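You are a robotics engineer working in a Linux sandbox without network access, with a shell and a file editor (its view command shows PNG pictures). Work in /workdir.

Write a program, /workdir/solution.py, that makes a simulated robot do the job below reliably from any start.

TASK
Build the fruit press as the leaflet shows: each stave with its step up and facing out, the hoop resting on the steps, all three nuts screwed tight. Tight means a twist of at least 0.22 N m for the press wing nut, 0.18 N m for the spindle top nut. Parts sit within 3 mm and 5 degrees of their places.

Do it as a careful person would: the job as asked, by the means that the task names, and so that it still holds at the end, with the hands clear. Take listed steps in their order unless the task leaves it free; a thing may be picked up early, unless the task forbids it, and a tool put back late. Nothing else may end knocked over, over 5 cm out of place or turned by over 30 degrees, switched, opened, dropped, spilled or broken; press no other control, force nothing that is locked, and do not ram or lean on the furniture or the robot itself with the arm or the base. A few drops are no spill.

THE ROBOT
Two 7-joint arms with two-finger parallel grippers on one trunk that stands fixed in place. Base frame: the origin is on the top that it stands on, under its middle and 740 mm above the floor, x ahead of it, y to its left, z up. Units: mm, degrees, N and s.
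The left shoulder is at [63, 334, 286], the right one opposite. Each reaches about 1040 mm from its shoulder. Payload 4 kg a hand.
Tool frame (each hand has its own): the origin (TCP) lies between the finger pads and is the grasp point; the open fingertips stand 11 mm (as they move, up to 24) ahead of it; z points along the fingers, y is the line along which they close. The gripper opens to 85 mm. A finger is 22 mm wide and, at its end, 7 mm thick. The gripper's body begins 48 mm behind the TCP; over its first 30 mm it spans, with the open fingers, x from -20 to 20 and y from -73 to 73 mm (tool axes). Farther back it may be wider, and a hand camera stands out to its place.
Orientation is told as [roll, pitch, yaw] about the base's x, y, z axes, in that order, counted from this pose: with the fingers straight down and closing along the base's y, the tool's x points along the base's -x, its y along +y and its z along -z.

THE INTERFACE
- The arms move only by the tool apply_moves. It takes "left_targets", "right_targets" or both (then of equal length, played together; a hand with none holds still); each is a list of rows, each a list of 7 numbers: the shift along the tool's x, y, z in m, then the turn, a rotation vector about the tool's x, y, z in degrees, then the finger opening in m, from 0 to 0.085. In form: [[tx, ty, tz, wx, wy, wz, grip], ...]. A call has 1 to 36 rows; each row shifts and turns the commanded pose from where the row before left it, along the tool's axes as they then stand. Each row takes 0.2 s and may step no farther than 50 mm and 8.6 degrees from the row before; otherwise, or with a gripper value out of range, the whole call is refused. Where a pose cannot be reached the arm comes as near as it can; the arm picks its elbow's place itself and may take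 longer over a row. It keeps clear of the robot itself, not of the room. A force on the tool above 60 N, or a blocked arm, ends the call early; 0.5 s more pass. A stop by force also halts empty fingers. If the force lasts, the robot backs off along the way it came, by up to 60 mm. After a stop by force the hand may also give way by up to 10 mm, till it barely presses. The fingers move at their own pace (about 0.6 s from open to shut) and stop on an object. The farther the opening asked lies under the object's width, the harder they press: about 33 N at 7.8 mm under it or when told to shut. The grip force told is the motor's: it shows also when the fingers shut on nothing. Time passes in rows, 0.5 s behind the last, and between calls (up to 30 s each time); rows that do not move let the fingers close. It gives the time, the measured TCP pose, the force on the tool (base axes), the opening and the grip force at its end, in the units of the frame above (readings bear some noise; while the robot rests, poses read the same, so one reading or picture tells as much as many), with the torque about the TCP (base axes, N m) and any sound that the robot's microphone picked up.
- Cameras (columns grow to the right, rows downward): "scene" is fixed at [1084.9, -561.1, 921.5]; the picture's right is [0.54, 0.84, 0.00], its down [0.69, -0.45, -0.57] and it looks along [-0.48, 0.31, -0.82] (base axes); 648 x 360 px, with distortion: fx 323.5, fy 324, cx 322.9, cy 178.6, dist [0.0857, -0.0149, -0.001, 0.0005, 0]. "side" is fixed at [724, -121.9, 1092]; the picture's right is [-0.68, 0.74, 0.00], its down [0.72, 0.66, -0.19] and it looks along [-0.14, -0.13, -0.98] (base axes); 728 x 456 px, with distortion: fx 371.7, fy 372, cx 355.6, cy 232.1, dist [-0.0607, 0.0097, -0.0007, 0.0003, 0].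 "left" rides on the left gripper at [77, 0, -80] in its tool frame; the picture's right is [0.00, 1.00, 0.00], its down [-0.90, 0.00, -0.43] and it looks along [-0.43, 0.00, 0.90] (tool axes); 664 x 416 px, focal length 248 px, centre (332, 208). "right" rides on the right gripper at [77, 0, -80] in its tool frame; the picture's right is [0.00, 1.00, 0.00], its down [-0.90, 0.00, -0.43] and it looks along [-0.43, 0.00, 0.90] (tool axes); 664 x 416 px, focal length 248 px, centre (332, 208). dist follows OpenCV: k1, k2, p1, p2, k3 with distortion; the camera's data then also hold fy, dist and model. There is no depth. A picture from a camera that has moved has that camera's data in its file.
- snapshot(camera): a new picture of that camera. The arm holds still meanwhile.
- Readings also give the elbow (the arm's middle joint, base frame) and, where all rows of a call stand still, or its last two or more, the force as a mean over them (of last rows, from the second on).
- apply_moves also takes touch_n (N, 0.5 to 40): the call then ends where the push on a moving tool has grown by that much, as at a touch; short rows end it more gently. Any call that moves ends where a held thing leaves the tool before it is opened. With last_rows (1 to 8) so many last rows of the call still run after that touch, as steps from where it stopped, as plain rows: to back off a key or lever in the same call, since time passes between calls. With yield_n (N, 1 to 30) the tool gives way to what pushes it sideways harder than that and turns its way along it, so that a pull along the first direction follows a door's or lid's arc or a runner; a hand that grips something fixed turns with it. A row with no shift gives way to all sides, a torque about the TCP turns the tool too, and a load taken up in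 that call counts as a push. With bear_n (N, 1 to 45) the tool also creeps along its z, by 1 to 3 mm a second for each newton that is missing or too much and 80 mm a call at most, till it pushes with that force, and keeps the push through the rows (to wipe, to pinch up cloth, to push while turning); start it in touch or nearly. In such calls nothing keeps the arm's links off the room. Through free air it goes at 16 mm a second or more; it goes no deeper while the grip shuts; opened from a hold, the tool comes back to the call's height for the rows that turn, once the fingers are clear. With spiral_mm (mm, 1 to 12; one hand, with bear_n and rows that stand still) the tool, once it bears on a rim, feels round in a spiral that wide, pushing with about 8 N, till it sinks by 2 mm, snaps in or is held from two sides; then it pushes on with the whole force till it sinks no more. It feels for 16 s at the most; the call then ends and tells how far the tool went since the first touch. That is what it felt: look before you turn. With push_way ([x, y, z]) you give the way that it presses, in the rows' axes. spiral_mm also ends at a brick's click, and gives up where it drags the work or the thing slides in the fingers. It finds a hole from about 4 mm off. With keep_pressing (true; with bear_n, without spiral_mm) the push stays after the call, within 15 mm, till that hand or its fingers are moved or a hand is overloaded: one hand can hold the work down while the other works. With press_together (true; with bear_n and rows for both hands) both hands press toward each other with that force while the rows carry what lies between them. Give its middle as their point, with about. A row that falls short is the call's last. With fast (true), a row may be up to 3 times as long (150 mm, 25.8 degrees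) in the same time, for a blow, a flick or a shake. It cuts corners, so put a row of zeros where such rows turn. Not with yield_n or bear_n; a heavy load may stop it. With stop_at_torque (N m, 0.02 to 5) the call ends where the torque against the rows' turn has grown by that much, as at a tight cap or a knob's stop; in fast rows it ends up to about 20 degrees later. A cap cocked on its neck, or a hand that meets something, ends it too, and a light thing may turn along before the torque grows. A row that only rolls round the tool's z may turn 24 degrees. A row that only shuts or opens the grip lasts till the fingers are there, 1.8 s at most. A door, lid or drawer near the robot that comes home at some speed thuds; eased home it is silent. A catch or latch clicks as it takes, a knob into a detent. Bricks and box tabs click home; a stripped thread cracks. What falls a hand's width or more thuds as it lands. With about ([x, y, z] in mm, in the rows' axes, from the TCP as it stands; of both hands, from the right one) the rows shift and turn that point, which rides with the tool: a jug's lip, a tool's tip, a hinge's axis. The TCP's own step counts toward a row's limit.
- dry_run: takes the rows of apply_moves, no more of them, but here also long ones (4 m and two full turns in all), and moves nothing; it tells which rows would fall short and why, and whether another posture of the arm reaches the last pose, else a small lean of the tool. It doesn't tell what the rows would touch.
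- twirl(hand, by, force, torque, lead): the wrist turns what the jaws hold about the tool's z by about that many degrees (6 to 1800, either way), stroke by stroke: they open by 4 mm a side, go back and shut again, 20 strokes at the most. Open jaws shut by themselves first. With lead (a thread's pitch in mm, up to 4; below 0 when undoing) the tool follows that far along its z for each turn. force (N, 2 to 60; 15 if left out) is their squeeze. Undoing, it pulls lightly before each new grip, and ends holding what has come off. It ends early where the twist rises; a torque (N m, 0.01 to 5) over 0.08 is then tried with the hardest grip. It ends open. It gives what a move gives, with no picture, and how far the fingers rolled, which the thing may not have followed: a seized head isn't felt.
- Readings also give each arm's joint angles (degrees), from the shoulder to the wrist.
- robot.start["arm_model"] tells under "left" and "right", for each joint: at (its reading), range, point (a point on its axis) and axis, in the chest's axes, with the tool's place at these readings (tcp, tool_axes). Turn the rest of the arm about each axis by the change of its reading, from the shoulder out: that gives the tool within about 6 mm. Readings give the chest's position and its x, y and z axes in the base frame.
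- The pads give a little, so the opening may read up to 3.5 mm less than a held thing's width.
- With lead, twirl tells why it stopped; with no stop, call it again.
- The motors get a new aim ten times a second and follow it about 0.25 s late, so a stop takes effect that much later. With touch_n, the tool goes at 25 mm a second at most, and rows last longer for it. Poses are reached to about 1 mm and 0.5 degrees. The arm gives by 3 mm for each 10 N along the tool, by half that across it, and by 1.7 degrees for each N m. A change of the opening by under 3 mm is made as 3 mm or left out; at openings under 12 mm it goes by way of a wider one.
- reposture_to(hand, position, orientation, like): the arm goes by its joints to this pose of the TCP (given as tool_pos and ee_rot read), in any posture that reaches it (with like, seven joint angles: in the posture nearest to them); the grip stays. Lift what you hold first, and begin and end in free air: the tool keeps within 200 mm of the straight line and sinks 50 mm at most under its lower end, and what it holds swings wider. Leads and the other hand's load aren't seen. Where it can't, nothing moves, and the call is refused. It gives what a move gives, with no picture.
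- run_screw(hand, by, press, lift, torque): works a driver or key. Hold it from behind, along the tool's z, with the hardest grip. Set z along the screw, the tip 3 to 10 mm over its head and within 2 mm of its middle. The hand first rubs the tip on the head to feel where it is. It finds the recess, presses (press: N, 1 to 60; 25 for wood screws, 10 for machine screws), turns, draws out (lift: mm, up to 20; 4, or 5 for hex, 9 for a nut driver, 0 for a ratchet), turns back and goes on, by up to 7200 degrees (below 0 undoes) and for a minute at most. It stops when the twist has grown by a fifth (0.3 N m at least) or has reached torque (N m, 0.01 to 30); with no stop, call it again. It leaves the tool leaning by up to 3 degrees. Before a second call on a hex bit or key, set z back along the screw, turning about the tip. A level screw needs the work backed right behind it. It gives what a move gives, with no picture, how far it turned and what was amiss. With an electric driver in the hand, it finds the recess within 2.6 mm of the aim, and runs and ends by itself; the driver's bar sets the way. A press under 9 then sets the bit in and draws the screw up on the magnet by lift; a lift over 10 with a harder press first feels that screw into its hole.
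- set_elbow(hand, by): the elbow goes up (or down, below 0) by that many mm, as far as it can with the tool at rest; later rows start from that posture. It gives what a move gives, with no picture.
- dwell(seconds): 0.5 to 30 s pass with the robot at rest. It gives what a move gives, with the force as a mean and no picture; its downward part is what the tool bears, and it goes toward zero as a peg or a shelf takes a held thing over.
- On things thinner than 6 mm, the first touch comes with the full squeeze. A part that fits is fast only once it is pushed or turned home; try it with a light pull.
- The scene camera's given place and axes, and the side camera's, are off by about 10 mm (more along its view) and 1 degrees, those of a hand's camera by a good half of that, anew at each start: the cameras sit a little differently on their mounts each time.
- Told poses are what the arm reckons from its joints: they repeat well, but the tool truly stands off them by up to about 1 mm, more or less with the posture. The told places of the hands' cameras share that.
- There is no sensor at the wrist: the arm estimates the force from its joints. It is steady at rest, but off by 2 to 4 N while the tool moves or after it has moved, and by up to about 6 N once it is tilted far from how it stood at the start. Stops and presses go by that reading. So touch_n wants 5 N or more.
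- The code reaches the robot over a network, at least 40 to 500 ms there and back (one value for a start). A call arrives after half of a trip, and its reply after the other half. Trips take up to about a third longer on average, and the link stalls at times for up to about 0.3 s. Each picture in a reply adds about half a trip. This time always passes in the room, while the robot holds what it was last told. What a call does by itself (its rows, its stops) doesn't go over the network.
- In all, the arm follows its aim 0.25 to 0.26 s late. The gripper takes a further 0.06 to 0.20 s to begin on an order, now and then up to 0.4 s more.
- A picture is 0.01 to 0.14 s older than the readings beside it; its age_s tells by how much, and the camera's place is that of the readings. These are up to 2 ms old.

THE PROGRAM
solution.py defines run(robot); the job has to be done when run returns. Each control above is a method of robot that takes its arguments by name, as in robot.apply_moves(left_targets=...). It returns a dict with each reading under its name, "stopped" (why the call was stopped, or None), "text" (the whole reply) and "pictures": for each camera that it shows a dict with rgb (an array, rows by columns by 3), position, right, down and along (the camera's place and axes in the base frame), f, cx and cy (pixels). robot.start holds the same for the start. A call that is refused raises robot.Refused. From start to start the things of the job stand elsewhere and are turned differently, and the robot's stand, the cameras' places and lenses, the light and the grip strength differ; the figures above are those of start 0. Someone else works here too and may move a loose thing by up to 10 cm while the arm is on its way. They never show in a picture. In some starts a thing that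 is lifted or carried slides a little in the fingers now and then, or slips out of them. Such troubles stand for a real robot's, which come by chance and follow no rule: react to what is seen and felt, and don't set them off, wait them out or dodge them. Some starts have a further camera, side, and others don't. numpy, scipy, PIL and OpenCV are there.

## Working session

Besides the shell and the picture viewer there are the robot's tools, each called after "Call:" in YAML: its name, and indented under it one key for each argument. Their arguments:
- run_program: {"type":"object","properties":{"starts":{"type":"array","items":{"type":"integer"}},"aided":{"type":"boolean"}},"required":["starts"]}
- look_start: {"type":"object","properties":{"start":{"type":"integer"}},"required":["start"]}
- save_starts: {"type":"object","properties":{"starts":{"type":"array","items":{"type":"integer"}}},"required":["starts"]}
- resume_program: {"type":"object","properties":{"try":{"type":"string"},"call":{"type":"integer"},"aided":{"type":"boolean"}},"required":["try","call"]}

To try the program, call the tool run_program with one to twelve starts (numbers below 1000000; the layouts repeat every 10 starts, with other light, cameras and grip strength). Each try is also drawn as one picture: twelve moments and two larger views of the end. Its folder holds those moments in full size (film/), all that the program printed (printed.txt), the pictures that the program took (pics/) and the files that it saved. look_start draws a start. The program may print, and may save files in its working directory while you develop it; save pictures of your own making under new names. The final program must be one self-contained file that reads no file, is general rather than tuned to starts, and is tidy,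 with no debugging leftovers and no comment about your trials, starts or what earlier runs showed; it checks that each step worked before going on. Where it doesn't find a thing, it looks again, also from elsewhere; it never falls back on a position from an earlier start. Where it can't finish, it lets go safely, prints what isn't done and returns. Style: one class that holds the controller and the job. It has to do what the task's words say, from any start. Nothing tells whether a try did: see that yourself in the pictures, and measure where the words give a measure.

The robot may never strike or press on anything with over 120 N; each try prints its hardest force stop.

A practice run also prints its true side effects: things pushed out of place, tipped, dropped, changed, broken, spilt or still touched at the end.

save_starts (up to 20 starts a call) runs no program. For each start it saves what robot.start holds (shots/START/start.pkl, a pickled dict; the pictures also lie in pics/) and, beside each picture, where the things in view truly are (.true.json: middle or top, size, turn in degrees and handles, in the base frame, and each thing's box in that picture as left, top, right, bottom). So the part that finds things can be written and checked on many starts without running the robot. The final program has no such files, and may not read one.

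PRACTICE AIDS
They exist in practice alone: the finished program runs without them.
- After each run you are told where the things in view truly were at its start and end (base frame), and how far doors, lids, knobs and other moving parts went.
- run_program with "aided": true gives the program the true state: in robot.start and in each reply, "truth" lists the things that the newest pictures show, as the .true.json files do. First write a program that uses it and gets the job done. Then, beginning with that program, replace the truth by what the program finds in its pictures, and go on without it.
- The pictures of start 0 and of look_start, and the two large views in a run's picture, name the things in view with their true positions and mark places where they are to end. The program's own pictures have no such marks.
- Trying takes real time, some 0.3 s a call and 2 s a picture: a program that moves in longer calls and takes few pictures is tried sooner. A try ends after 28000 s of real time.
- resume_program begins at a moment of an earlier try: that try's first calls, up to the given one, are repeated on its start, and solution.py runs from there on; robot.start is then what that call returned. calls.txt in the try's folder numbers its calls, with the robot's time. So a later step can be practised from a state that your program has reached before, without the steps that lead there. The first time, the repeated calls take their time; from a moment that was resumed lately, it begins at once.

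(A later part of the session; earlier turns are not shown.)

```bash
cd /workdir && cat src/e_control.py | sed -n 520,900p
```

```text
            scores = np.array([picks[hand].scores + places[hand].scores + worths for hand in HANDS])
            h, where, g = np.unravel_index(scores.argmax(), scores.shape)
            return Record(score=scores.max(), hand=HANDS[h], grip=part.grips[g], final=final,
                          source=picks[HANDS[h]].poses[0, g], target=places[HANDS[h]].poses[where, g])

        def usable(rated, worths):
            """For each hand, the best few grips of each kind."""
            scores = {hand: (rated[hand].scores + worths).max(axis=0) for hand in HANDS}
            few = max(3, 200 // (kinds.max() + 1))
            return {hand: np.array([score > -np.inf and (scores[hand][kinds == kind] > score).sum() < few
                                    for score, kind in zip(scores[hand], kinds)]) for hand in HANDS}

        def rate(places, usable, lift=LIFT):
            return {hand: self.rate_places(hand, part, places, usable[hand], lift) for hand in HANDS}

        ways = np.array([(grip.width, *grip.pose[:3, 2], *grip.pose[:3, 0]) for grip in part.grips]).round(2)
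        kinds = np.unique(ways, axis=0, return_inverse=True)[1].ravel()
        finals = dict.fromkeys(HANDS, np.array([grip.final for grip in part.grips]))
        anyhow = dict.fromkeys(HANDS, np.ones(len(part.grips), bool))
        picks = rate([part.pose], anyhow)
        ease = max(picks[hand].scores.max() for hand in HANDS)
        if ease < -6.5 and not part.carrier:
            move = self.plan_rough(part)
            if move.score > ease:
                return move
        goals = rate(self.base.pose @ part.seat @ spun(30 if part.torque else 180, 180), finals, part.lift)
        move, worths = best_move(goals, 0, True), 0
        places, costs = self.stops(part) if move.score < -7 and ease > -np.inf else ((), ())
        if len(places):
            stops = rate(places, usable(picks, 0))
            for _ in range(3):
                onward = rate(places, usable(goals, worths))
                worths = np.max([(onward[hand].scores + (goals[hand].scores + worths).max(axis=0)).max(axis=1)
                                 for hand in HANDS], axis=0)[:, None] - costs[:, None]
                move = max(move, best_move(stops, worths, False), key=lambda move: move.score)
                best = np.argsort(-worths[:, 0])[:8]
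                if move.score > -np.inf:
                    break
                goals, worths = rate(places[best], anyhow), worths[best]
        if move.score == -np.inf and ease > -np.inf:
            move = self.plan_rough(part)
        if move.score == -np.inf:
            part.sure, part.leads = False, [part.pose]
            raise RuntimeError("no grip brings it to its place")
        return move

    def deal_staves(self):
        """Give each slot the stave that a hand can best bring to it. Returns them in the order of the slots."""
        def scores(stave, lift):
            finals = np.array([grip.final for grip in stave.grips])
            return [self.rate_places(hand, stave, [stave.pose], finals, lift).scores[0] for hand in HANDS]

        picks, sets, seats = [scores(stave, LIFT) for stave in self.staves], [], self.ring.seat @ SLOTS
        for stave, seat in zip(self.staves, seats):
            stave.pose = self.base.pose @ seat
            sets.append(scores(stave, stave.lift))
        self.set_pose(self.rack, self.rack.pose)
        best = (np.array(sets)[:, None] + np.array(picks)).max(axis=(2, 3))
        staves = [self.staves[i] for i in linear_sum_assignment(np.exp(-np.maximum(best, -30) / 2))[1]]
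        for stave, seat in zip(staves, seats):
            stave.seat = seat
        return staves

    # ------------------------------------------------------------ taking, carrying and setting down

    def grasp(self, at, grip):
        """Go down to this tool pose with open fingers and shut them. Tells whether they hold something."""
        arrived = self.slide(lifted(at, LIFT), at, touch_n=10) or distance(self.aim[:3, 3], at[:3, 3]) < 3
        if arrived and self.squeeze(grip):
            return True
        self.set_fingers(grip.opening)
        self.rise(45)
        return False

    def fetch(self, part, move):
        """See that the part lies where it should, take it and lift it."""
        grip, at = move.grip, move.source @ move.grip.pose
        self.change_to(move.hand)
        self.set_pose(part, move.source)
        self.travel(within_reach(self.arm, lifted(at, 55)[None], NEAREST, FARTHEST)[0], grip.opening, then=[at])
        view, part.sure = self.look(), False
        if part.carrier and not self.refit(part.carrier, [view], (3, 3, 0, 0, 0, 1)):
            raise RuntimeError("the rack is not where it was seen")
        spin = 0 if is_round(part) and abs(part.pose[2, 2]) > 0.9 else 3
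        if not self.refit(part, [view], (3, 3, 0.2, 1, 1, spin), axes=shift(*middle_of(part))):
            raise RuntimeError("it is not where it was seen")
        at, part.leads = part.pose @ grip.pose, [part.pose]
        if not self.grasp(at, grip):
            raise RuntimeError("the fingers did not get hold of it")
        off = inverse(self.tool()) @ at
        part.in_hand = shift(off[0, 3], 0, off[2, 3]) @ turn(Y, rotation_vector(off)[1]) @ inverse(grip.pose)
        self.held, part.carrier, part.grip, part.source = part, None, grip, part.pose
        if not self.slide(lifted(at, LIFT)):
            raise RuntimeError("it did not come up with the hand")
        self.check_hold(self.look())

    def check_hold(self, view):
        """See how the part lies in the fingers, in which it may have slid down and swung."""
        part, tool = self.held, self.tool()
        if not self.gripping(part.grip.width):
            raise RuntimeError("it slipped out of the fingers")
        level = np.cross(Z, tool[:3, 1])
        axes = frame(tool[:3, 3], np.cross(level, tool[:3, 1]), level)
        spread, others = (0.5, 0.4, 2, 0.7, 2.5, 0.7), self.others(part)
        best = fit(part.shape, part.pose, [view], spread, (5, 3, 2, 1.5), others, axes)
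        swung = [about(tool[:3, 3], turn(tool[:3, 1], angle)) @ part.pose for angle in range(-24, 25, 3)]
        slid = search(part.shape, swung, np.outer(np.arange(-4.5, 21, 1.5), axes[:3, 2]), [view], 2, spread, others, 4, axes)
        if slid.share > best.share + 0.05:
            best = slid
        if best.share > SEEN:
            part.pose, part.in_hand = best.pose, inverse(tool) @ best.pose

    def carry_to(self, pose):
        """The tool pose that brings the held part to this pose."""
        return pose @ inverse(self.held.in_hand)

    def let_go(self, pose, height):
        """Open the fingers and rise, leaving the part at about this pose."""
        part, self.held = self.held, None
        part.pose, part.leads = pose, [pose]
        self.set_fingers(part.grip.opening)
        self.rise(height)

    def set_down(self, target):
        berth = inverse(self.rack.pose) @ target
        self.travel(self.carry_to(lifted(target, LIFT)), then=[self.carry_to(target)])
        view = self.look()
        self.check_hold(view)
        self.refit(self.rack, [view], (1, 1, 0, 0, 0, 0.3))
        target = self.rack.pose @ berth
        self.slide(self.carry_to(lifted(target, 15)), self.carry_to(lifted(target, -3)), touch_n=6)
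        self.let_go(target, 40)

    def recover(self):
        """After a setback, put back what the fingers still hold, or else note where it fell."""
        part = self.held
        if part and self.gripping(part.grip.width):
            self.rise(LIFT)
            self.set_down(part.source)
        elif part:
            self.let_go(grounded(part.shape, part.pose, MAT_TOP), LIFT)

    # ------------------------------------------------------------ fitting the parts

    def align(self, part):
        """In one picture, see the held part and the press round its seat. Tells whether the press is there."""
        view = self.look()
        self.check_hold(view)
        if not self.refit(self.base, [view], (3, 3, 0, 0, 0, 1), (8, 5, 3, 2, 1.5)):
            return False
        spot = lifted(part.seat, part.first_touch)
        near = cropped(self.loaded(self.base), spot[:3, 3], part.radius + 45)
        result = fit(near, self.base.pose, [view], (1, 1, 0, 0, 0, 0.3), (3, 2, 1.5), self.others(self.base),
                     self.base.pose @ spot)
        if result.share > SEEN:
            self.set_pose(self.base, result.pose)
        return True

    def press(self, goal, height):
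        """Lower the held part toward the goal, slowly at this height. Returns how far above the goal it stops."""
        above, below, home = (self.carry_to(lifted(goal, z)) for z in (height + 6, height - 5, -2))
        if not self.play([*blend(self.aim, above, 5), *blend(above, below, 2), *blend(below, home, 5)], touch_n=7):
            nudged = min(self.held.pose[2, 3] - goal[2, 3] - 7, height)
            if self.slide(self.carry_to(lifted(goal, max(nudged, -2))), speed=10, touch_n=11) and nudged > -2:
                self.slide(home, touch_n=11)
        return self.held.pose[2, 3] - goal[2, 3]

    def lower(self, berth):
        """Lower the held part into its seat. Wherever it lands too high, lift it, look again and aim a little aside."""
        part = self.held
        asides = [0 * X, 0 * X] + [1.2 * r * heading(a + 45 * (r - 1)) for r in (1, 2) for a in range(0, 360, 90 // r)]
        centre, height, tried = np.zeros(3), part.first_touch, 0
        while tried < len(asides):
            swivel = turn(Z, (0, 1, -1)[tried % 3] * (2.5 if part.name == "bar" else 0))
            goal = self.base.pose @ berth @ shift(*centre + asides[tried]) @ swivel
            if self.gaps(place_balls(self.carry_to(goal)[None], hand_balls(part.grip.width)))[0] < -1.5:
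                break
            reached = self.press(goal, height)
            if reached < 4:
                return True
            if reached > part.first_touch + 1:
                part.in_hand = inverse(self.tool()) @ lifted(part.pose, part.first_touch - reached)
            if reached < height - 4:
                centre, height, tried = centre + asides[tried], reached, 0
            tried += 1
            self.slide(lifted(self.aim, 7), speed=40)
            if not self.align(part):
                break
        return False

    def land(self, berth):
        """Set the held nut on its stud, rubbing it round on the tip till it drops on."""
        nut, goal, gap = self.held, self.base.pose @ berth, self.reading("finger_gap")
        self.slide(self.carry_to(lifted(goal, nut.first_touch + 4)), speed=60)
        for radius in (1.2, 2.0, 2.8, None):
            self.slide(self.carry_to(goal), touch_n=6, speed=12)
            height = nut.pose[2, 3] - goal[2, 3]
            if abs(self.reading("finger_gap") - gap) > 1.2:
                return False
            if height < nut.first_touch - 5 or not radius:
                return 2.5 < height < nut.first_touch - 5
            pressed = lifted(self.aim, -1.5)
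            rubs = [shift(*radius * min(1, 0.4 + a / 600) * heading(a)) @ pressed for a in range(0, 720, 40)]
            self.play([pressed, *rubs, pressed])

    def first_of_stroke(self, tools):
        """Which of these tool poses leaves the wrist the most room for half a turn."""
        return np.abs(elbow_up(self.arm, np.array(tools) @ turn(Z, 90))[:, 6]).argmin()

    def fit_in(self, part, target):
        """Carry the held part over the press and lower it into its seat, or a nut onto its stud."""
        if part.torque:
            targets = target @ spun(10)
            target = targets[self.first_of_stroke(self.carry_to(targets))]
        berth = inverse(self.base.pose) @ target
        for _ in range(3):
            at = self.carry_to(self.base.pose @ berth)
            self.travel(lifted(at, part.lift), then=[at, *stroke(at)] if part.torque else [at])
            if not self.align(part):
                self.survey()
                continue
            self.slide(self.carry_to(lifted(self.base.pose @ berth, part.first_touch + 18)),
                       self.carry_to(lifted(self.base.pose @ berth, part.first_touch + 8)), speed=80)
            self.align(part)
            if self.land(berth) if part.torque else self.lower(berth):
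                return self.base.pose @ berth
            if not self.slide(lifted(self.aim, berth[2, 3] + part.lift - part.pose[2, 3]), speed=60):
                break
        raise RuntimeError("it does not go into its place")

    def run_down(self, nut):
        """Turn the nut that the fingers hold by half turns, till it resists. Returns how high it then stands."""
        grip, seat = turning_grip(nut), (self.base.pose @ nut.seat)[:3, 3]
        height = nut.pose[2, 3] - seat[2]
        start = frame(seat + grip.pose[:3, 3], -Z, self.aim[:3, 0])
        for _ in range(int(2 * height / THREAD_PITCH) + 6):
            way = [about(seat, turn(Z, -a)) @ self.aim for a in np.linspace(0, 180, 23)[1:]]
            if not self.play(way, stop_at_torque=0.3) or not self.gripping(grip.width):
                break
            height = max(height - THREAD_PITCH / 2, 0)
            back = [lifted(start, height) @ turn(Z, a) for a in np.linspace(180, 0, 16)]
            way = [self.aim, *blend(self.aim, back[0]), *back[1:], back[-1]]
            if not self.play(way, [grip.opening] * (len(way) - 1) + [grip.width - 11]) or not self.gripping(grip.width):
                break
        self.set_fingers(grip.opening)
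        self.slide(frame(seat + grip.pose[:3, 3] + height * Z, -Z, self.aim[:3, 0]))
        nut.pose = frame(seat + height * Z, Z, self.aim[:3, 1])

    def wedge_tight(self, nut):
        """Shut the fingers aslant on the wings, which turns the nut on with about twice the twist that it needs.

        It is tight if that stalls the fingers; otherwise they push the wings aside and come to rest on the hub.
        """
        opening, step = turning_grip(nut).opening, -55
        for _ in range(6):
            if not self.slide(self.aim @ turn(Z, step)):
                break
            self.set_fingers(6)
            gap, stalled = self.reading("finger_gap"), self.reading("finger_force") > 20
            self.set_fingers(opening)
            slant = np.degrees(np.arctan2(gap / 2 - 2.4, 11))
            nut.pose = frame(nut.pose[:3, 3], Z, (self.aim @ turn(Z, -slant))[:3, 0])
            if stalled and 21 < gap < 34:
                return True
            step = 20 if gap <= 21 else -18
        return False

    def twirl_tight(self, nut):
        for by in (90, 360, 720):
            reply = self.call("twirl", hand=self.hand, by=by, force=30, lead=THREAD_PITCH, torque=nut.torque)
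            self.aims[self.hand], self.openings[self.hand] = self.tool(), float(self.reading("finger_gap"))
            if "rose to the torque asked for" in reply["text"] or reply["stopped"]:
                break
        self.set_fingers(turning_grip(nut).opening)
        return "rose to the torque asked for" in reply["text"]

    def screw(self, nut):
        """Run the nut that the fingers hold down its stud, and tighten it."""
        self.held = None
        self.run_down(nut)
        nut.tight = self.twirl_tight(nut) if is_round(nut) else self.wedge_tight(nut)
        nut.sure, nut.leads = nut.tight and not is_round(nut), [nut.pose]
        self.rise(45)

    def take_up_turning(self, nut):
        """Grip a nut that sits on its stud."""
        grip, nut.sure, nut.leads = turning_grip(nut), False, [nut.pose]
        upright = frame((*(self.base.pose @ nut.seat)[:2, 3], nut.pose[2, 3]), Z, nut.pose[:3, 0])
        tools = upright @ nut.twins @ grip.pose
        at = tools[self.first_of_stroke(tools)]
        self.travel(lifted(at, LIFT), grip.opening, then=[at, *stroke(at)])
        if not self.grasp(at, grip):
            raise RuntimeError("the fingers did not get hold of it")

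    def misplaced(self, part):
        """How far the part is from its seat: sideways, upward, and in degrees of tilt."""
        seat = self.base.pose @ part.seat
        off = middle_of(part) - middle_of(part, seat)
        return np.hypot(*off[:2]), off[2], min(angle_between(T[:3, 2], Z) for T in part.pose @ part.twins)

    def advance(self, part):
        """Take the part one move nearer to being in its place."""
        if not part.sure:
            self.locate(part)
        aside, above, tilt = self.misplaced(part)
        if max(aside, abs(above)) < 3 and tilt < 5 and part.tight:
            part.carrier = self.base
            self.set_pose(part, min(self.base.pose @ part.seat @ part.twins, key=lambda T: sum(apart(T, part.pose)))
                          if not part.torque else frame((self.base.pose @ part.seat)[:3, 3], Z, part.pose[:3, 0]))
        elif part.torque and aside < 5 and abs(above) < part.first_touch:
            self.take_up_turning(part)
            self.screw(part)
        else:
            part.tight = not part.torque
            move = self.plan(part)
            dead_ends = self.dead_ends[move.hand]
            dead_ends.append(move.source @ move.grip.pose)
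            self.fetch(part, move)
            dead_ends[-1] = move.target @ move.grip.pose
            if not move.final:
                self.set_down(move.target)
            elif part.torque:
                self.fit_in(part, move.target)
                self.screw(part)
            else:
                self.let_go(self.fit_in(part, move.target), 55)
                part.sure = self.refit(part, [self.look()], (1, 1, 1, 1, 1, 0))
                part.sure = part.sure and max(np.abs(self.misplaced(part))) < 3
            dead_ends.pop()

    def install(self, part):
        self.dead_ends = {hand: [] for hand in HANDS}
        for _ in range(12):
            try:
                self.advance(part)
            except RuntimeError as setback:
                print(f"Setback with the {part.name}: {setback}.")
                self.recover()
            if part.carrier is self.base:
                return
        raise RuntimeError(f"the {part.name} would not go in")

    # ------------------------------------------------------------ the job

    def clear_away(self):
        """Set down whatever is still held, and take the hand out of the way."""
        if self.held:
            self.slide(grounded(self.held.shape, self.held.pose) @ inverse(self.held.in_hand), touch_n=6)
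            self.let_go(self.held.pose, 55)
        self.travel(rest_pose(self.arm))

    def build(self):
        try:
            self.first_survey()
            self.install(self.ring)
            for part in [*self.deal_staves(), *self.upper_parts]:
                self.install(part)
        except RuntimeError as trouble:
            print(f"Giving up: {trouble}.")
        try:
            self.clear_away()
        except RuntimeError as trouble:
            print(f"The hand is not back at rest: {trouble}.")
        left = [part.name for part in self.parts if part.carrier is not self.base]
        print(f"Not in place: {', '.join(left)}." if left else "The press is built and its three nuts are tight.")
```

```bash
cd /workdir && cat src/d_arm.py src/d_grips.py
```

```text
# ---------------------------------------------------------------- arms and hands

HANDS = ("right", "left")
OTHER = dict(zip(HANDS, HANDS[::-1]))
DOWN = np.diag([-1.0, 1.0, -1.0, 1.0])
CAMERA = frame([77, 0, -80], [-0.43, 0, 0.90], Y)
WIDE = 85.0
NEAREST, FARTHEST = 258.0, 722.0
UNSEEN_HEIGHT = 290.0


def make_arm(start, hand):
    """The arm's joint points, joint axes and tool pose with all joints at zero."""
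    model = start["arm_model"][hand]
    chest = frame(start["chest position"], start["chest axes"][2], start["chest axes"][0])
    arm = Record(points=place(chest, model["point"]), axes=unit(model["axis"]) @ chest[:3, :3].T,
                 tool=chest @ frame(model["tcp"], model["tool_axes"][2], model["tool_axes"][0]))
    tools, points, axes = arm_chain(arm, -np.array([model["at"]]))
    return Record(points=points[0], axes=axes[0], tool=tools[0], limits=np.array(model["range"]),
                  wrist=place(inverse(tools[0]), points[0, 5]))


def arm_chain(arm, postures):
    """Tool poses, joint points and joint axes for rows of joint angles."""
    angles = np.radians(postures)[..., None, None]
    cross = np.cross(np.eye(3), arm.axes[:, None])
    links = np.tile(np.eye(4), (len(postures), 7, 1, 1))
    links[..., :3, :3] += np.sin(angles) * cross + (1 - np.cos(angles)) * (cross @ cross)
    links[..., :3, 3] = arm.points - np.einsum("njab,jb->nja", links[..., :3, :3], arm.points)
    for j in range(1, 7):
        links[:, j] = links[:, j - 1] @ links[:, j]
    points, axes = (np.einsum("njab,jb->nja", links[..., :3, :3], v) for v in (arm.points, arm.axes))
    return links[:, 6] @ arm.tool, points + links[..., :3, 3], axes


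def follow(arm, postures, goals, rounds=2):
    """Postures that reach the goals with the least joint motion, as the robot chooses them."""
    for _ in range(rounds):
        tools, points, axes = arm_chain(arm, postures)
        left = goals[:, :3, :3] @ tools[:, :3, :3].transpose(0, 2, 1)
        error = np.c_[(goals - tools)[:, :3, 3] / 1000, (left - left.transpose(0, 2, 1))[:, [2, 0, 1], [1, 2, 0]] / 2]
        slopes = np.dstack([np.cross(axes, tools[:, None, :3, 3] - points) / 1000, axes])
        normal = slopes.transpose(0, 2, 1) @ slopes + 1e-5 * np.eye(6)
        postures = postures + np.degrees(slopes @ np.linalg.solve(normal, error[..., None]))[..., 0]
    return postures


def track(arm, posture, way):
    postures = []
    for goal in way:
        posture = follow(arm, posture[None], goal[None])[0]
        postures.append(posture)
    return np.array(postures)


def stretch(arm, tools):
    """From the shoulder to the wrist, for each tool pose."""
    return tools[:, :3, :3] @ arm.wrist + tools[:, :3, 3] - arm.points[1]


def elbow_up(arm, tools):
    """The postures that reach these tool poses with the elbow at its highest."""
    def zyz(R):
        return np.degrees(np.c_[np.arctan2(R[:, 1, 2], R[:, 0, 2]), np.arccos(np.clip(R[:, 2, 2], -1, 1)),
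                                np.arctan2(R[:, 2, 1], -R[:, 2, 0])])

    upper, fore = distance(arm.points[3], arm.points[1]), distance(arm.points[5], arm.points[3])
    out = stretch(arm, tools)
    span = np.clip(np.linalg.norm(out, axis=1), upper - fore + 1, upper + fore - 1)
    lift = np.degrees(np.arccos((upper ** 2 + span ** 2 - fore ** 2) / (2 * upper * span)))
    bend = np.degrees(np.arccos((span ** 2 - upper ** 2 - fore ** 2) / (2 * upper * fore)))
    lean = np.degrees(np.arctan2(np.hypot(out[:, 0], out[:, 1]), out[:, 2])) - lift
    slew = np.degrees(np.arctan2(out[:, 1], out[:, 0]))
    forearm = Rotation.from_euler("ZY", np.c_[slew, lean + bend], degrees=True).as_matrix()
    wrist = zyz(forearm.transpose(0, 2, 1) @ tools[:, :3, :3] @ arm.tool[:3, :3].T)
    senses = np.sign(arm.axes.sum(axis=1))
    return follow(arm, np.c_[slew, lean, 0 * slew, bend, wrist] * senses, tools)


def leeway(arm, postures):
    """Degrees that each posture keeps from the joints' ends, from reaching backward and from singular postures."""
    ends = np.minimum(postures - arm.limits[:, 0], arm.limits[:, 1] - postures) * (1, 1, 1, 2, 1, 1.5, 1)
    slew, lean, swivel, elbow, _, wrist, _ = postures.T
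    return np.min([ends.min(axis=1), 120 - np.abs(slew), 105 - np.abs(swivel), elbow - 10, wrist - 12,
                   np.hypot(lean, np.abs(swivel) - 90) - 15], axis=0)


def within_reach(arm, tools, nearest, farthest):
    """The poses, slid level toward or away from the shoulder till the arm reaches them."""
    out = stretch(arm, tools)
    flat = np.hypot(out[:, 0], out[:, 1])
    least, most = (np.sqrt(np.maximum(r ** 2 - out[:, 2] ** 2, 170 ** 2)) for r in (nearest, farthest))
    tools = tools.copy()
    tools[:, :2, 3] += out[:, :2] * (np.clip(flat, least, most) / flat - 1)[:, None]
    return tools


def arm_balls(arm, postures):
    """Balls along the upper arm and the forearm, for each posture."""
    points = arm_chain(arm, postures)[1]
    shares = np.linspace(0.2, 1, 9)[:, None]
    centres = np.hstack([points[:, [a]] + shares * (points[:, [b]] - points[:, [a]]) for a, b in ((1, 3), (3, 5))])
    return np.dstack([centres, np.full(centres.shape[:2], 52.0)])


def fingertip(gap):
    """How far the fingertips stand ahead of the TCP; they swing forward as they shut."""
    return np.sqrt(57.5 ** 2 - (gap / 2 - 5.7) ** 2) - 33


def hand_balls(gap):
    """Balls that fill the gripper, its camera and the wrist, in the tool's frame."""
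    def fill(radius, xs, a, b, count):
        return [(x, y, z, radius) for x in xs for y, z in np.linspace(a, b, count)]

    y, tip = gap / 2, fingertip(gap)
    finger = np.array(
        fill(0.5, (-10.5, 0, 10.5), (y + 0.5, tip - 0.5), (y + 6, tip - 0.5), 2)
        + fill(3.25, (-7.75, 0, 7.75), (y + 3.25, tip - 3.25), (y + 3.25, tip - 35), 7)
        + fill(3.5, (-7.5, 0, 7.5), (y + 7, tip - 9), (y + 10, tip - 35), 5)
        + fill(7, (-7, 7), (y + 12, tip - 40), (y + 25, tip - 51), 3)
        + fill(7, (-5, 5), (y + 25, tip - 51), (55 + gap / 12, -63 - gap / 3.5), 5)
        + fill(6.5, (-13, 0, 13), (y + 7.6, tip - 44.5), (13, -77), 6)
        + fill(10, (-10, 10), (8, -68), (45, -72), 4)
        + fill(22, (-9, 9), (0, -100), (20, -100), 2))
    body = (fill(43, (0,), (0, -128), (0, -310), 7) + fill(43, (45,), (0, -148), (0, -165), 2)
            + fill(26, (50, 83), (0, -104), (0, -104), 1) + fill(20, (-37,), (0, -98), (0, -118), 2))
    return np.vstack([finger, finger * (1, -1, 1, 1), body])


def outline_balls(s, spacing=7.0):
    """Small balls over a shape's corners, edges and rods."""
    rods = [np.linspace(cone[[0, 1, 2, 6]], cone[[3, 4, 5, 7]], 8)[1:-1] for cone in s.cones if cone[6] < 14]
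    points = np.vstack([corners(s), s.edges[:, 0]])
    points = points[np.unique(np.round(points / spacing), axis=0, return_index=True)[1]]
    return np.vstack([np.c_[points, np.full(len(points), 1.0)], *rods])


def mask_fingers(view, gap):
    """Mark the pixels of a hand camera's view that its own gripper covers."""
    balls = hand_balls(gap)
    centres = place(view.told @ inverse(CAMERA), balls[:, :3])
    depths = place(inverse(view.pose), centres)[:, 2]
    for pixel, depth, ball in zip(project(view, centres), depths, balls):
        if ball[3] < 15 and depth > 15:
            cv2.circle(view.free, np.int32(np.round(pixel)), int(view.focal[0] * (ball[3] + 1.8) / depth + 1), 0, -1)


def pad_shape():
    """The edges of the wide open finger pads that the hand's own camera sees, in the tool's frame."""
    inner, near, far, tip, root = 43.05, 10.7, -11.3, 12.1, -25.5
    side = [(near, inner + y, z) for y, z in ((1.5, tip - 3.1), (6.75, tip - 3.1), (6.75, root), (1.5, root))]
    lines = [*zip(side, side[1:] + side[:1]), ((8, inner, tip), (-8.5, inner, tip)),
             ((far, inner, tip - 6), (far, inner, root + 1)), ((far, inner, root), (far, inner + 4, root))]
    edges = np.concatenate([line(a, b, X, X, 1.0)[1:-1] for a, b in lines])
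    return shape(np.concatenate([edges, edges * (1, -1, 1)]), solids=box(1, 1, root - 2, root - 1).solids)


def find_mount(view):
    """How a hand camera sits off its told place, judged by where it sees the open fingers."""
    view, pads = altered(view, pose=CAMERA, free=np.ones_like(view.free)), pad_shape()
    depths = [shift(*depth * CAMERA[:3, 2]) for depth in range(-39, 40, 3)]
    shifts = grid(20, 1.5) @ CAMERA[:3, :3].T
    depth, across = divmod(sweep(pads, depths, shifts, [view], 2).argmax(), len(shifts))
    pose = shift(*shifts[across]) @ depths[depth]
    for reaches in ((5, 3, 2, 1.5), (1.5, 1.2)):
        pose = fit(pads, pose, [view], (3, 3, 3, 1, 1, 1), reaches).pose
    return inverse(CAMERA) @ inverse(pose) @ CAMERA


def middle_pose(poses):
    return shift(*np.median([T[:3, 3] for T in poses], axis=0)) @ turn(np.median([*map(rotation_vector, poses)], axis=0))


def trim_mount(mount, views, scene):
    """The mount, turned about the finger pads till the views agree with the scene's shape."""
    pads, errors, weights = shift(z=-7), [], []
    for view in views:
        axes = view.told @ inverse(CAMERA) @ pads
        result = fit(scene, np.eye(4), [view], (0, 0, 0, 0.3, 0.3, 0.3), (3, 2, 1.5), axes=axes)
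        errors.append(rotation_vector(inverse(axes) @ result.pose @ axes))
        weights.append(result.share * result.count + 1e-6)
    error = about(pads[:3, 3], turn(np.average(errors, axis=0, weights=weights)))
    return inverse(CAMERA) @ inverse(error) @ CAMERA @ mount


def overview_poses(arm, slew):
    """Tool poses from which the hand's camera sees the table from high above, the inmost two first."""
    side, poses = -np.sign(arm.points[1, 1]), []
    for azimuth, radius, roll, slant in ((55, 480, -70, 0), (55, 470, 80, 0), (25, 560, 0, 20), (-5, 430, 80, 0),
                                         (20, 400, 0, -15), (-5, 450, -70, 0)):
        out = heading(side * (azimuth + slew))
        eye = arm.points[1] * (1, 1, 0) + radius * out + 490 * Z
        poses.append(frame(eye, np.tan(np.radians(slant)) * out - Z, heading(bearing(out) + side * roll - 90)))
    return within_reach(arm, np.array(poses) @ inverse(CAMERA), 300, 700)


def rest_pose(arm):
    azimuth = 35 * np.sign(arm.points[1, 1])
    return shift(*arm.points[1, :2], 400) @ turn(Z, azimuth) @ shift(400) @ turn(Z, 180) @ DOWN


def rest_posture(arm):
    return elbow_up(arm, rest_pose(arm)[None])


def stroke(tool):
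    """From this tool pose half a turn to the right, and back to the middle of it."""
    return [tool @ turn(Z, angle) for angle in (90, 180, 90)]


# ---------------------------------------------------------------- the things, and how to know, hold and fit them

LIFT = 30.0


def make_thing(name, s, colour=None, middle=(0, 0, 0), girth=0, rests=(), tumbles=(), lookalikes=(), slack=0):
    """A thing on the table.

    Its colour shows within `girth` of the point `middle`, on a long thing `slack` farther. It mostly lies in one of
    the turns `rests`, and after a fall in any of `tumbles`; `lookalikes` are turns that change its looks but little.
    While it has a carrier, it rides along at the pose `berth` in the carrier's frame.
    """
    return Record(name=name, shape=s, colour=colour, middle=np.array(middle, float), girth=girth, rests=rests,
                  tumbles=tumbles, lookalikes=[about(middle, R) for R in lookalikes], pose=None, carrier=None,
                  berth=None, slack=slack, radius=np.linalg.norm(corners(s)[:, :2], axis=1).max())


def make_part(thing, grips, twins, stands, seat, first_touch, lift, cradles=(), torque=0.0, rack=None, berth=None):
    """A thing that goes into the press, at the pose `seat` in the base's frame.

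    It is brought `lift` above its seat and meets the press `first_touch` above it; a nut is tightened
    to `torque`. Its twins are the turns that leave it as it was, its stands the ways to set it down on
    the table, its cradles the places on the rack where it lies without rolling. Leads are poses
    where it may lie, and it is `sure` while its pose needs no closer look.
    """
    vars(thing).update(grips=grips, twins=np.array([about(thing.middle, R) for R in twins]), cradles=cradles,
                       stands=[grounded(thing.shape, T) for T in stands], seat=seat, first_touch=first_touch,
                       lift=lift, torque=torque, tight=not torque, carrier=rack, berth=berth, leads=[], sure=bool(rack))
    return thing


def pinches(centre, closing, approach, width, tilts, bites, slides=(0,), spare=7.0, steepest=180, cost=0.0):
    """Grips across `closing`, tilted about it, whose fingertips pass the centre by each bite.

    A grip holds the tool's pose in the part's frame. Deep grips amid the pads cost least.
    Those tilted by no more than `steepest` are final: they will do for fitting the part.
    """
    grips = []
    for tilt, bite, slide, side in product(tilts, bites, slides, (1, -1)):
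        z = turn(closing, tilt)[:3, :3] @ approach
        x = np.cross(side * closing, z)
        grips.append(Record(pose=frame(np.add(centre, (bite - fingertip(width)) * z + slide * x), z, x), width=width,
                            opening=min(width + 2 * spare, WIDE), rough=False,
                            cost=cost + (max(bites) - bite) / (np.ptp(bites) + 2) * 2 + abs(slide) * 0.15,
                            final=abs(tilt) <= steepest and (steepest > 0 or slide == 0)))
    return grips


def rough_grips(part):
    """Grips from all sides on the part as it lies. Those cost least that meet it deep and at opposite points."""
    grips, balls = [], outline_balls(part.shape, 2)
    for R in attitudes(16, spun(15, 180)):
        axes = (inverse(part.pose) @ R @ DOWN)[:3, :3]
        points = (balls[:, :3] - part.middle) @ axes
        for slide, bite in product(both_ways(0, 8, 15), (6, 3, 0)) if R[2, 2] > 0.6 else ():
            between = (np.abs(points[:, 0] - slide) < 11.5) & (points[:, 2] < bite)
            if between.sum() > 8:
                reaches = [side * points[between, 1] + balls[between, 3] - 1 for side in (1, -1)]
                a, b = (points[between][reach > reach.max() - 1.5].mean(axis=0) for reach in reaches)
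                width = 2 * np.ceil((reaches[0].max() + reaches[1].max()) / 2)
                cost = (4 * np.hypot(*(a - b)[::2]) / max(width, 4) + abs(slide) / 10
                        + max(0, 5 - bite + max(a[2], b[2])) / 2)
                if cost < 3.5 and width < 60:
                    centre = part.middle + axes @ (slide, (reaches[0].max() - reaches[1].max()) / 2, 0)
                    grips += pinches(centre, axes[:, 1], axes[:, 2], width, (0,), (bite,), (0,), 4, -1, cost)
    for grip in grips:
        grip.rough = True
    return grips


def combined(first, then):
    return [B @ A for A, B in product(first, then)]


def leans(axis, *angles):
    return [turn(axis, angle) for angle in angles]


def make_fixtures():
    return [make_thing("base", base_shape(), "red", (0, 0, 30), 90, spun(10), lookalikes=leans(Z, 180)),
            make_thing("rack", rack_shape(), "blue", (0, -5, MAT_TOP), 135, spun(8)),
            make_thing("mat", box(270, 280, 0, MAT_TOP, step=6), "blue", (0, 0, MAT_TOP), 135, spun(5, 180)),
            make_thing("leaflet", leaflet_shape(), "white", (0, 76, 132), 150, spun(6))]


def make_ring():
    thing = make_thing("ring", ring_shape(), "iron", (0, 0, 12), 62, spun(9, 180), attitudes(20, spun(20, 180)),
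                       spun(36, 180)[1:])
    grips = [grip for a in range(36, 145, 9) for grip in pinches(
        50.8 * heading(a) + 11 * Z, heading(a), -Z, 24.5, both_ways(0, 10, 18, 26, 34), (8, 6, 4, 2), spare=8)]
    return make_part(thing, grips, spun(180), spun(30, 180), shift(z=PAN_FLOOR), POST_TOP - PAN_FLOOR, 190)


def make_stave(rack, berth):
    lying = combined(combined(spun(90, 180), leans(X, 90)), spun(10, 180))
    thing = make_thing("stave", stave_shape(), "oak", (0, 0, 51), 22, spun(15, 180) + lying,
                       attitudes(15, spun(45, 180)), [turn(axis, 180) for axis in (X, Y, Z)], 28)
    grips = pinches((0, 0, 80), Y, -Z, 12, both_ways(0, 8, 16, 24, 32), (22, 14, 7), both_ways(0, 4), spare=6)
    for closing, width in ((X, 24), (Y, 12)):
        grips += pinches((0, 0, 66), closing, -Z, width, both_ways(45, 60), (5, 2), both_ways(0, 7), 6, -1, 2)
    return make_part(thing, grips, spun(360), spun(30), None, RING_HEIGHT, 110, rack=rack, berth=berth)


def make_hoop():
    thing = make_thing("hoop", tube(52, 55.8, 0, HOOP_HEIGHT), "red", (0, 0, HOOP_HEIGHT / 2), 60, spun(360),
                       attitudes(15, spun(360)))
    grips = pinches((53.5, 0, 22), X, -Z, 4, both_ways(0, 10, 20, 30, 40), (16, 10, 6, 3), steepest=20)
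    return make_part(thing, grips, combined(spun(20), leans(X, 0, 180)), spun(360), shift(z=PAN_FLOOR + STAVE_STEP),
                     STAVE_HEIGHT - STAVE_STEP, 95)


def make_plunger():
    thing = make_thing("plunger", plunger_shape(), "oak", (0, 0, 15), 39, spun(360), attitudes(12, spun(360)))
    grips = (pinches((0, 0, 82), Y, -Z, 26, both_ways(0, 15, 30, 40, 50, 60), (14, 9), spare=6, steepest=15)
             + pinches((0, 0, 50), Y, -Z, 26, both_ways(45, 60, 75), (12, 7), steepest=-1, cost=2))
    return make_part(thing, grips, spun(20), spun(360), shift(z=PAN_FLOOR), STAVE_STEP + HOOP_HEIGHT, 185)


def make_beam(rack):
    thing = make_thing("beam", beam_shape(), "oak", (0, 0, 8), 40, combined(leans(X, 0, 90, -90), spun(6, 180)),
                       attitudes(20, spun(15, 180)))
    grips = [grip for closing in (X, Y)
             for grip in pinches((0, 0, 66), closing, -Z, 10, both_ways(0, 10, 20, 30), (4.5,), spare=10)]
    grips += pinches((0, 0, 42), X, -Z, 16.2, both_ways(45, 60, 75), (9, 5), steepest=-1, cost=2)
    return make_part(thing, grips, spun(180), [], shift(z=POST_SHOULDER), 36, 55, [RACK_REST], 0, rack, RACK_REST)


def make_wing_nut(x):
    thing = make_thing("wing nut", wing_nut_shape(), "brass", (0, 0, 10), 16,
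                       combined(leans(X, 90), spun(20)) + spun(20, 180), attitudes(20, spun(20, 180)))
    wing_tips = pinches((0, 0, 15.5), X, -Z, 42, range(-170, 181, 10), (9, 6, 4, 2.5), both_ways(0, 4, 7.5), steepest=0)
    between_wings = pinches((0, 0, 8.6), Z, -Y, 17.2, range(-60, 61, 10), (6.5, 4, 2), (0,), 5, -1, 1.5)
    hub_faces = pinches((0, 0, 5.5), Z, -Y, 11, range(-50, 51, 10), (-2, -3.6), both_ways(0, 4, 7), 5, -1, 4.5)
    cradles = [shift(*slot[:2, 3], RAIL_TOP + 6.3) @ lean @ turn(Z, 90) @ shift(z=-5.5)
               for slot in RACK_SLOTS for lean in leans(Y, 90, -90)]
    return make_part(thing, wing_tips + between_wings + hub_faces, spun(180),
                     combined(leans(X, *both_ways(0, 18, 90)), spun(30, 180)), shift(x, 0, POST_SHOULDER + BEAM_HEIGHT),
                     POST_TOP - POST_SHOULDER - BEAM_HEIGHT, 45, cradles, 0.35)


def make_bar():
    thing = make_thing("bar", bar_shape(), "red", (0, 0, BAR_HEIGHT / 2), 15,
                       combined(combined(leans(X, 0, 90), leans(Y, 0, 14, -14)), spun(10, 180)),
                       combined(combined(leans(X, 0, 45, 90, 135), leans(Y, 0, 12, 24, 36, 48)), spun(10)))
    grips = (pinches((0, 0, 6), Y, -Z, 27.6, both_ways(0, 15, 30), (4, 2))
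             + pinches((0, 9, 6), X, -Z, 27.6, (-30, -45, -60), (4, 2, 0), both_ways(0, 4, 7), 6, -1, 2))
    return make_part(thing, grips, combined(spun(180), leans(X, 0, 180)), spun(30, 180),
                     shift(z=POST_SHOULDER + SQUARE_FOOT), SPINDLE_TOP - SQUARE_FOOT, 45)


def make_top_nut():
    lying = combined(leans(X, 90), spun(20))
    thing = make_thing("top nut", top_nut_shape(), "black", (0, 0, 10.5), 13, spun(360) + lying,
                       attitudes(20, spun(360)), leans(X, 180))
    grips = pinches((0, 0, 10.5), Y, -Z, 27, range(-165, 181, 15), (5.5, 3, 0.5), both_ways(0, 3, 7), steepest=0)
    return make_part(thing, grips, spun(30), spun(360) + combined(leans(X, 15, 90), spun(60)),
                     shift(z=POST_SHOULDER + SQUARE_FOOT + BAR_HEIGHT),
                     SPINDLE_TOP - SQUARE_FOOT - BAR_HEIGHT, 45, torque=0.3)


def heights_of(part):
    """How high the middle of the part may be, lying or standing."""
    return sorted({10, 22, max(22, part.middle[2] + 6)})


def is_round(part):
    return len(part.twins) > 10


def turning_grip(nut):
    return min((grip for grip in nut.grips if grip.final), key=lambda grip: grip.pose[2, 3])


def middle_of(thing, pose=None):
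    return place(thing.pose if pose is None else pose, thing.middle)


def settled(part, pose, ground):
    """The pose, made level and set on a surface where it very nearly is so, and not below the ground."""
    if is_round(part) and abs(pose[2, 2]) < 0.9:
        pose = frame(pose[:3, 3], pose[:3, 2], np.cross(Z, pose[:3, 2]))
    axis = max((*pose[:3, :3].T, *-pose[:3, :3].T), key=lambda axis: axis[2])
    if angle_between(axis, Z) < 2.5:
        pose = about(middle_of(part, pose), turn(swing(axis, Z))) @ pose
    foot = corners(part.shape, pose)[:, 2].min()
    surface = min((z for z in (0, MAT_TOP, BLOCK_TOP, RAIL_TOP, PAN_FLOOR) if z >= ground), key=lambda z: abs(z - foot))
    return lifted(pose, surface - foot) if foot < ground or abs(surface - foot) < 2.5 else pose
```

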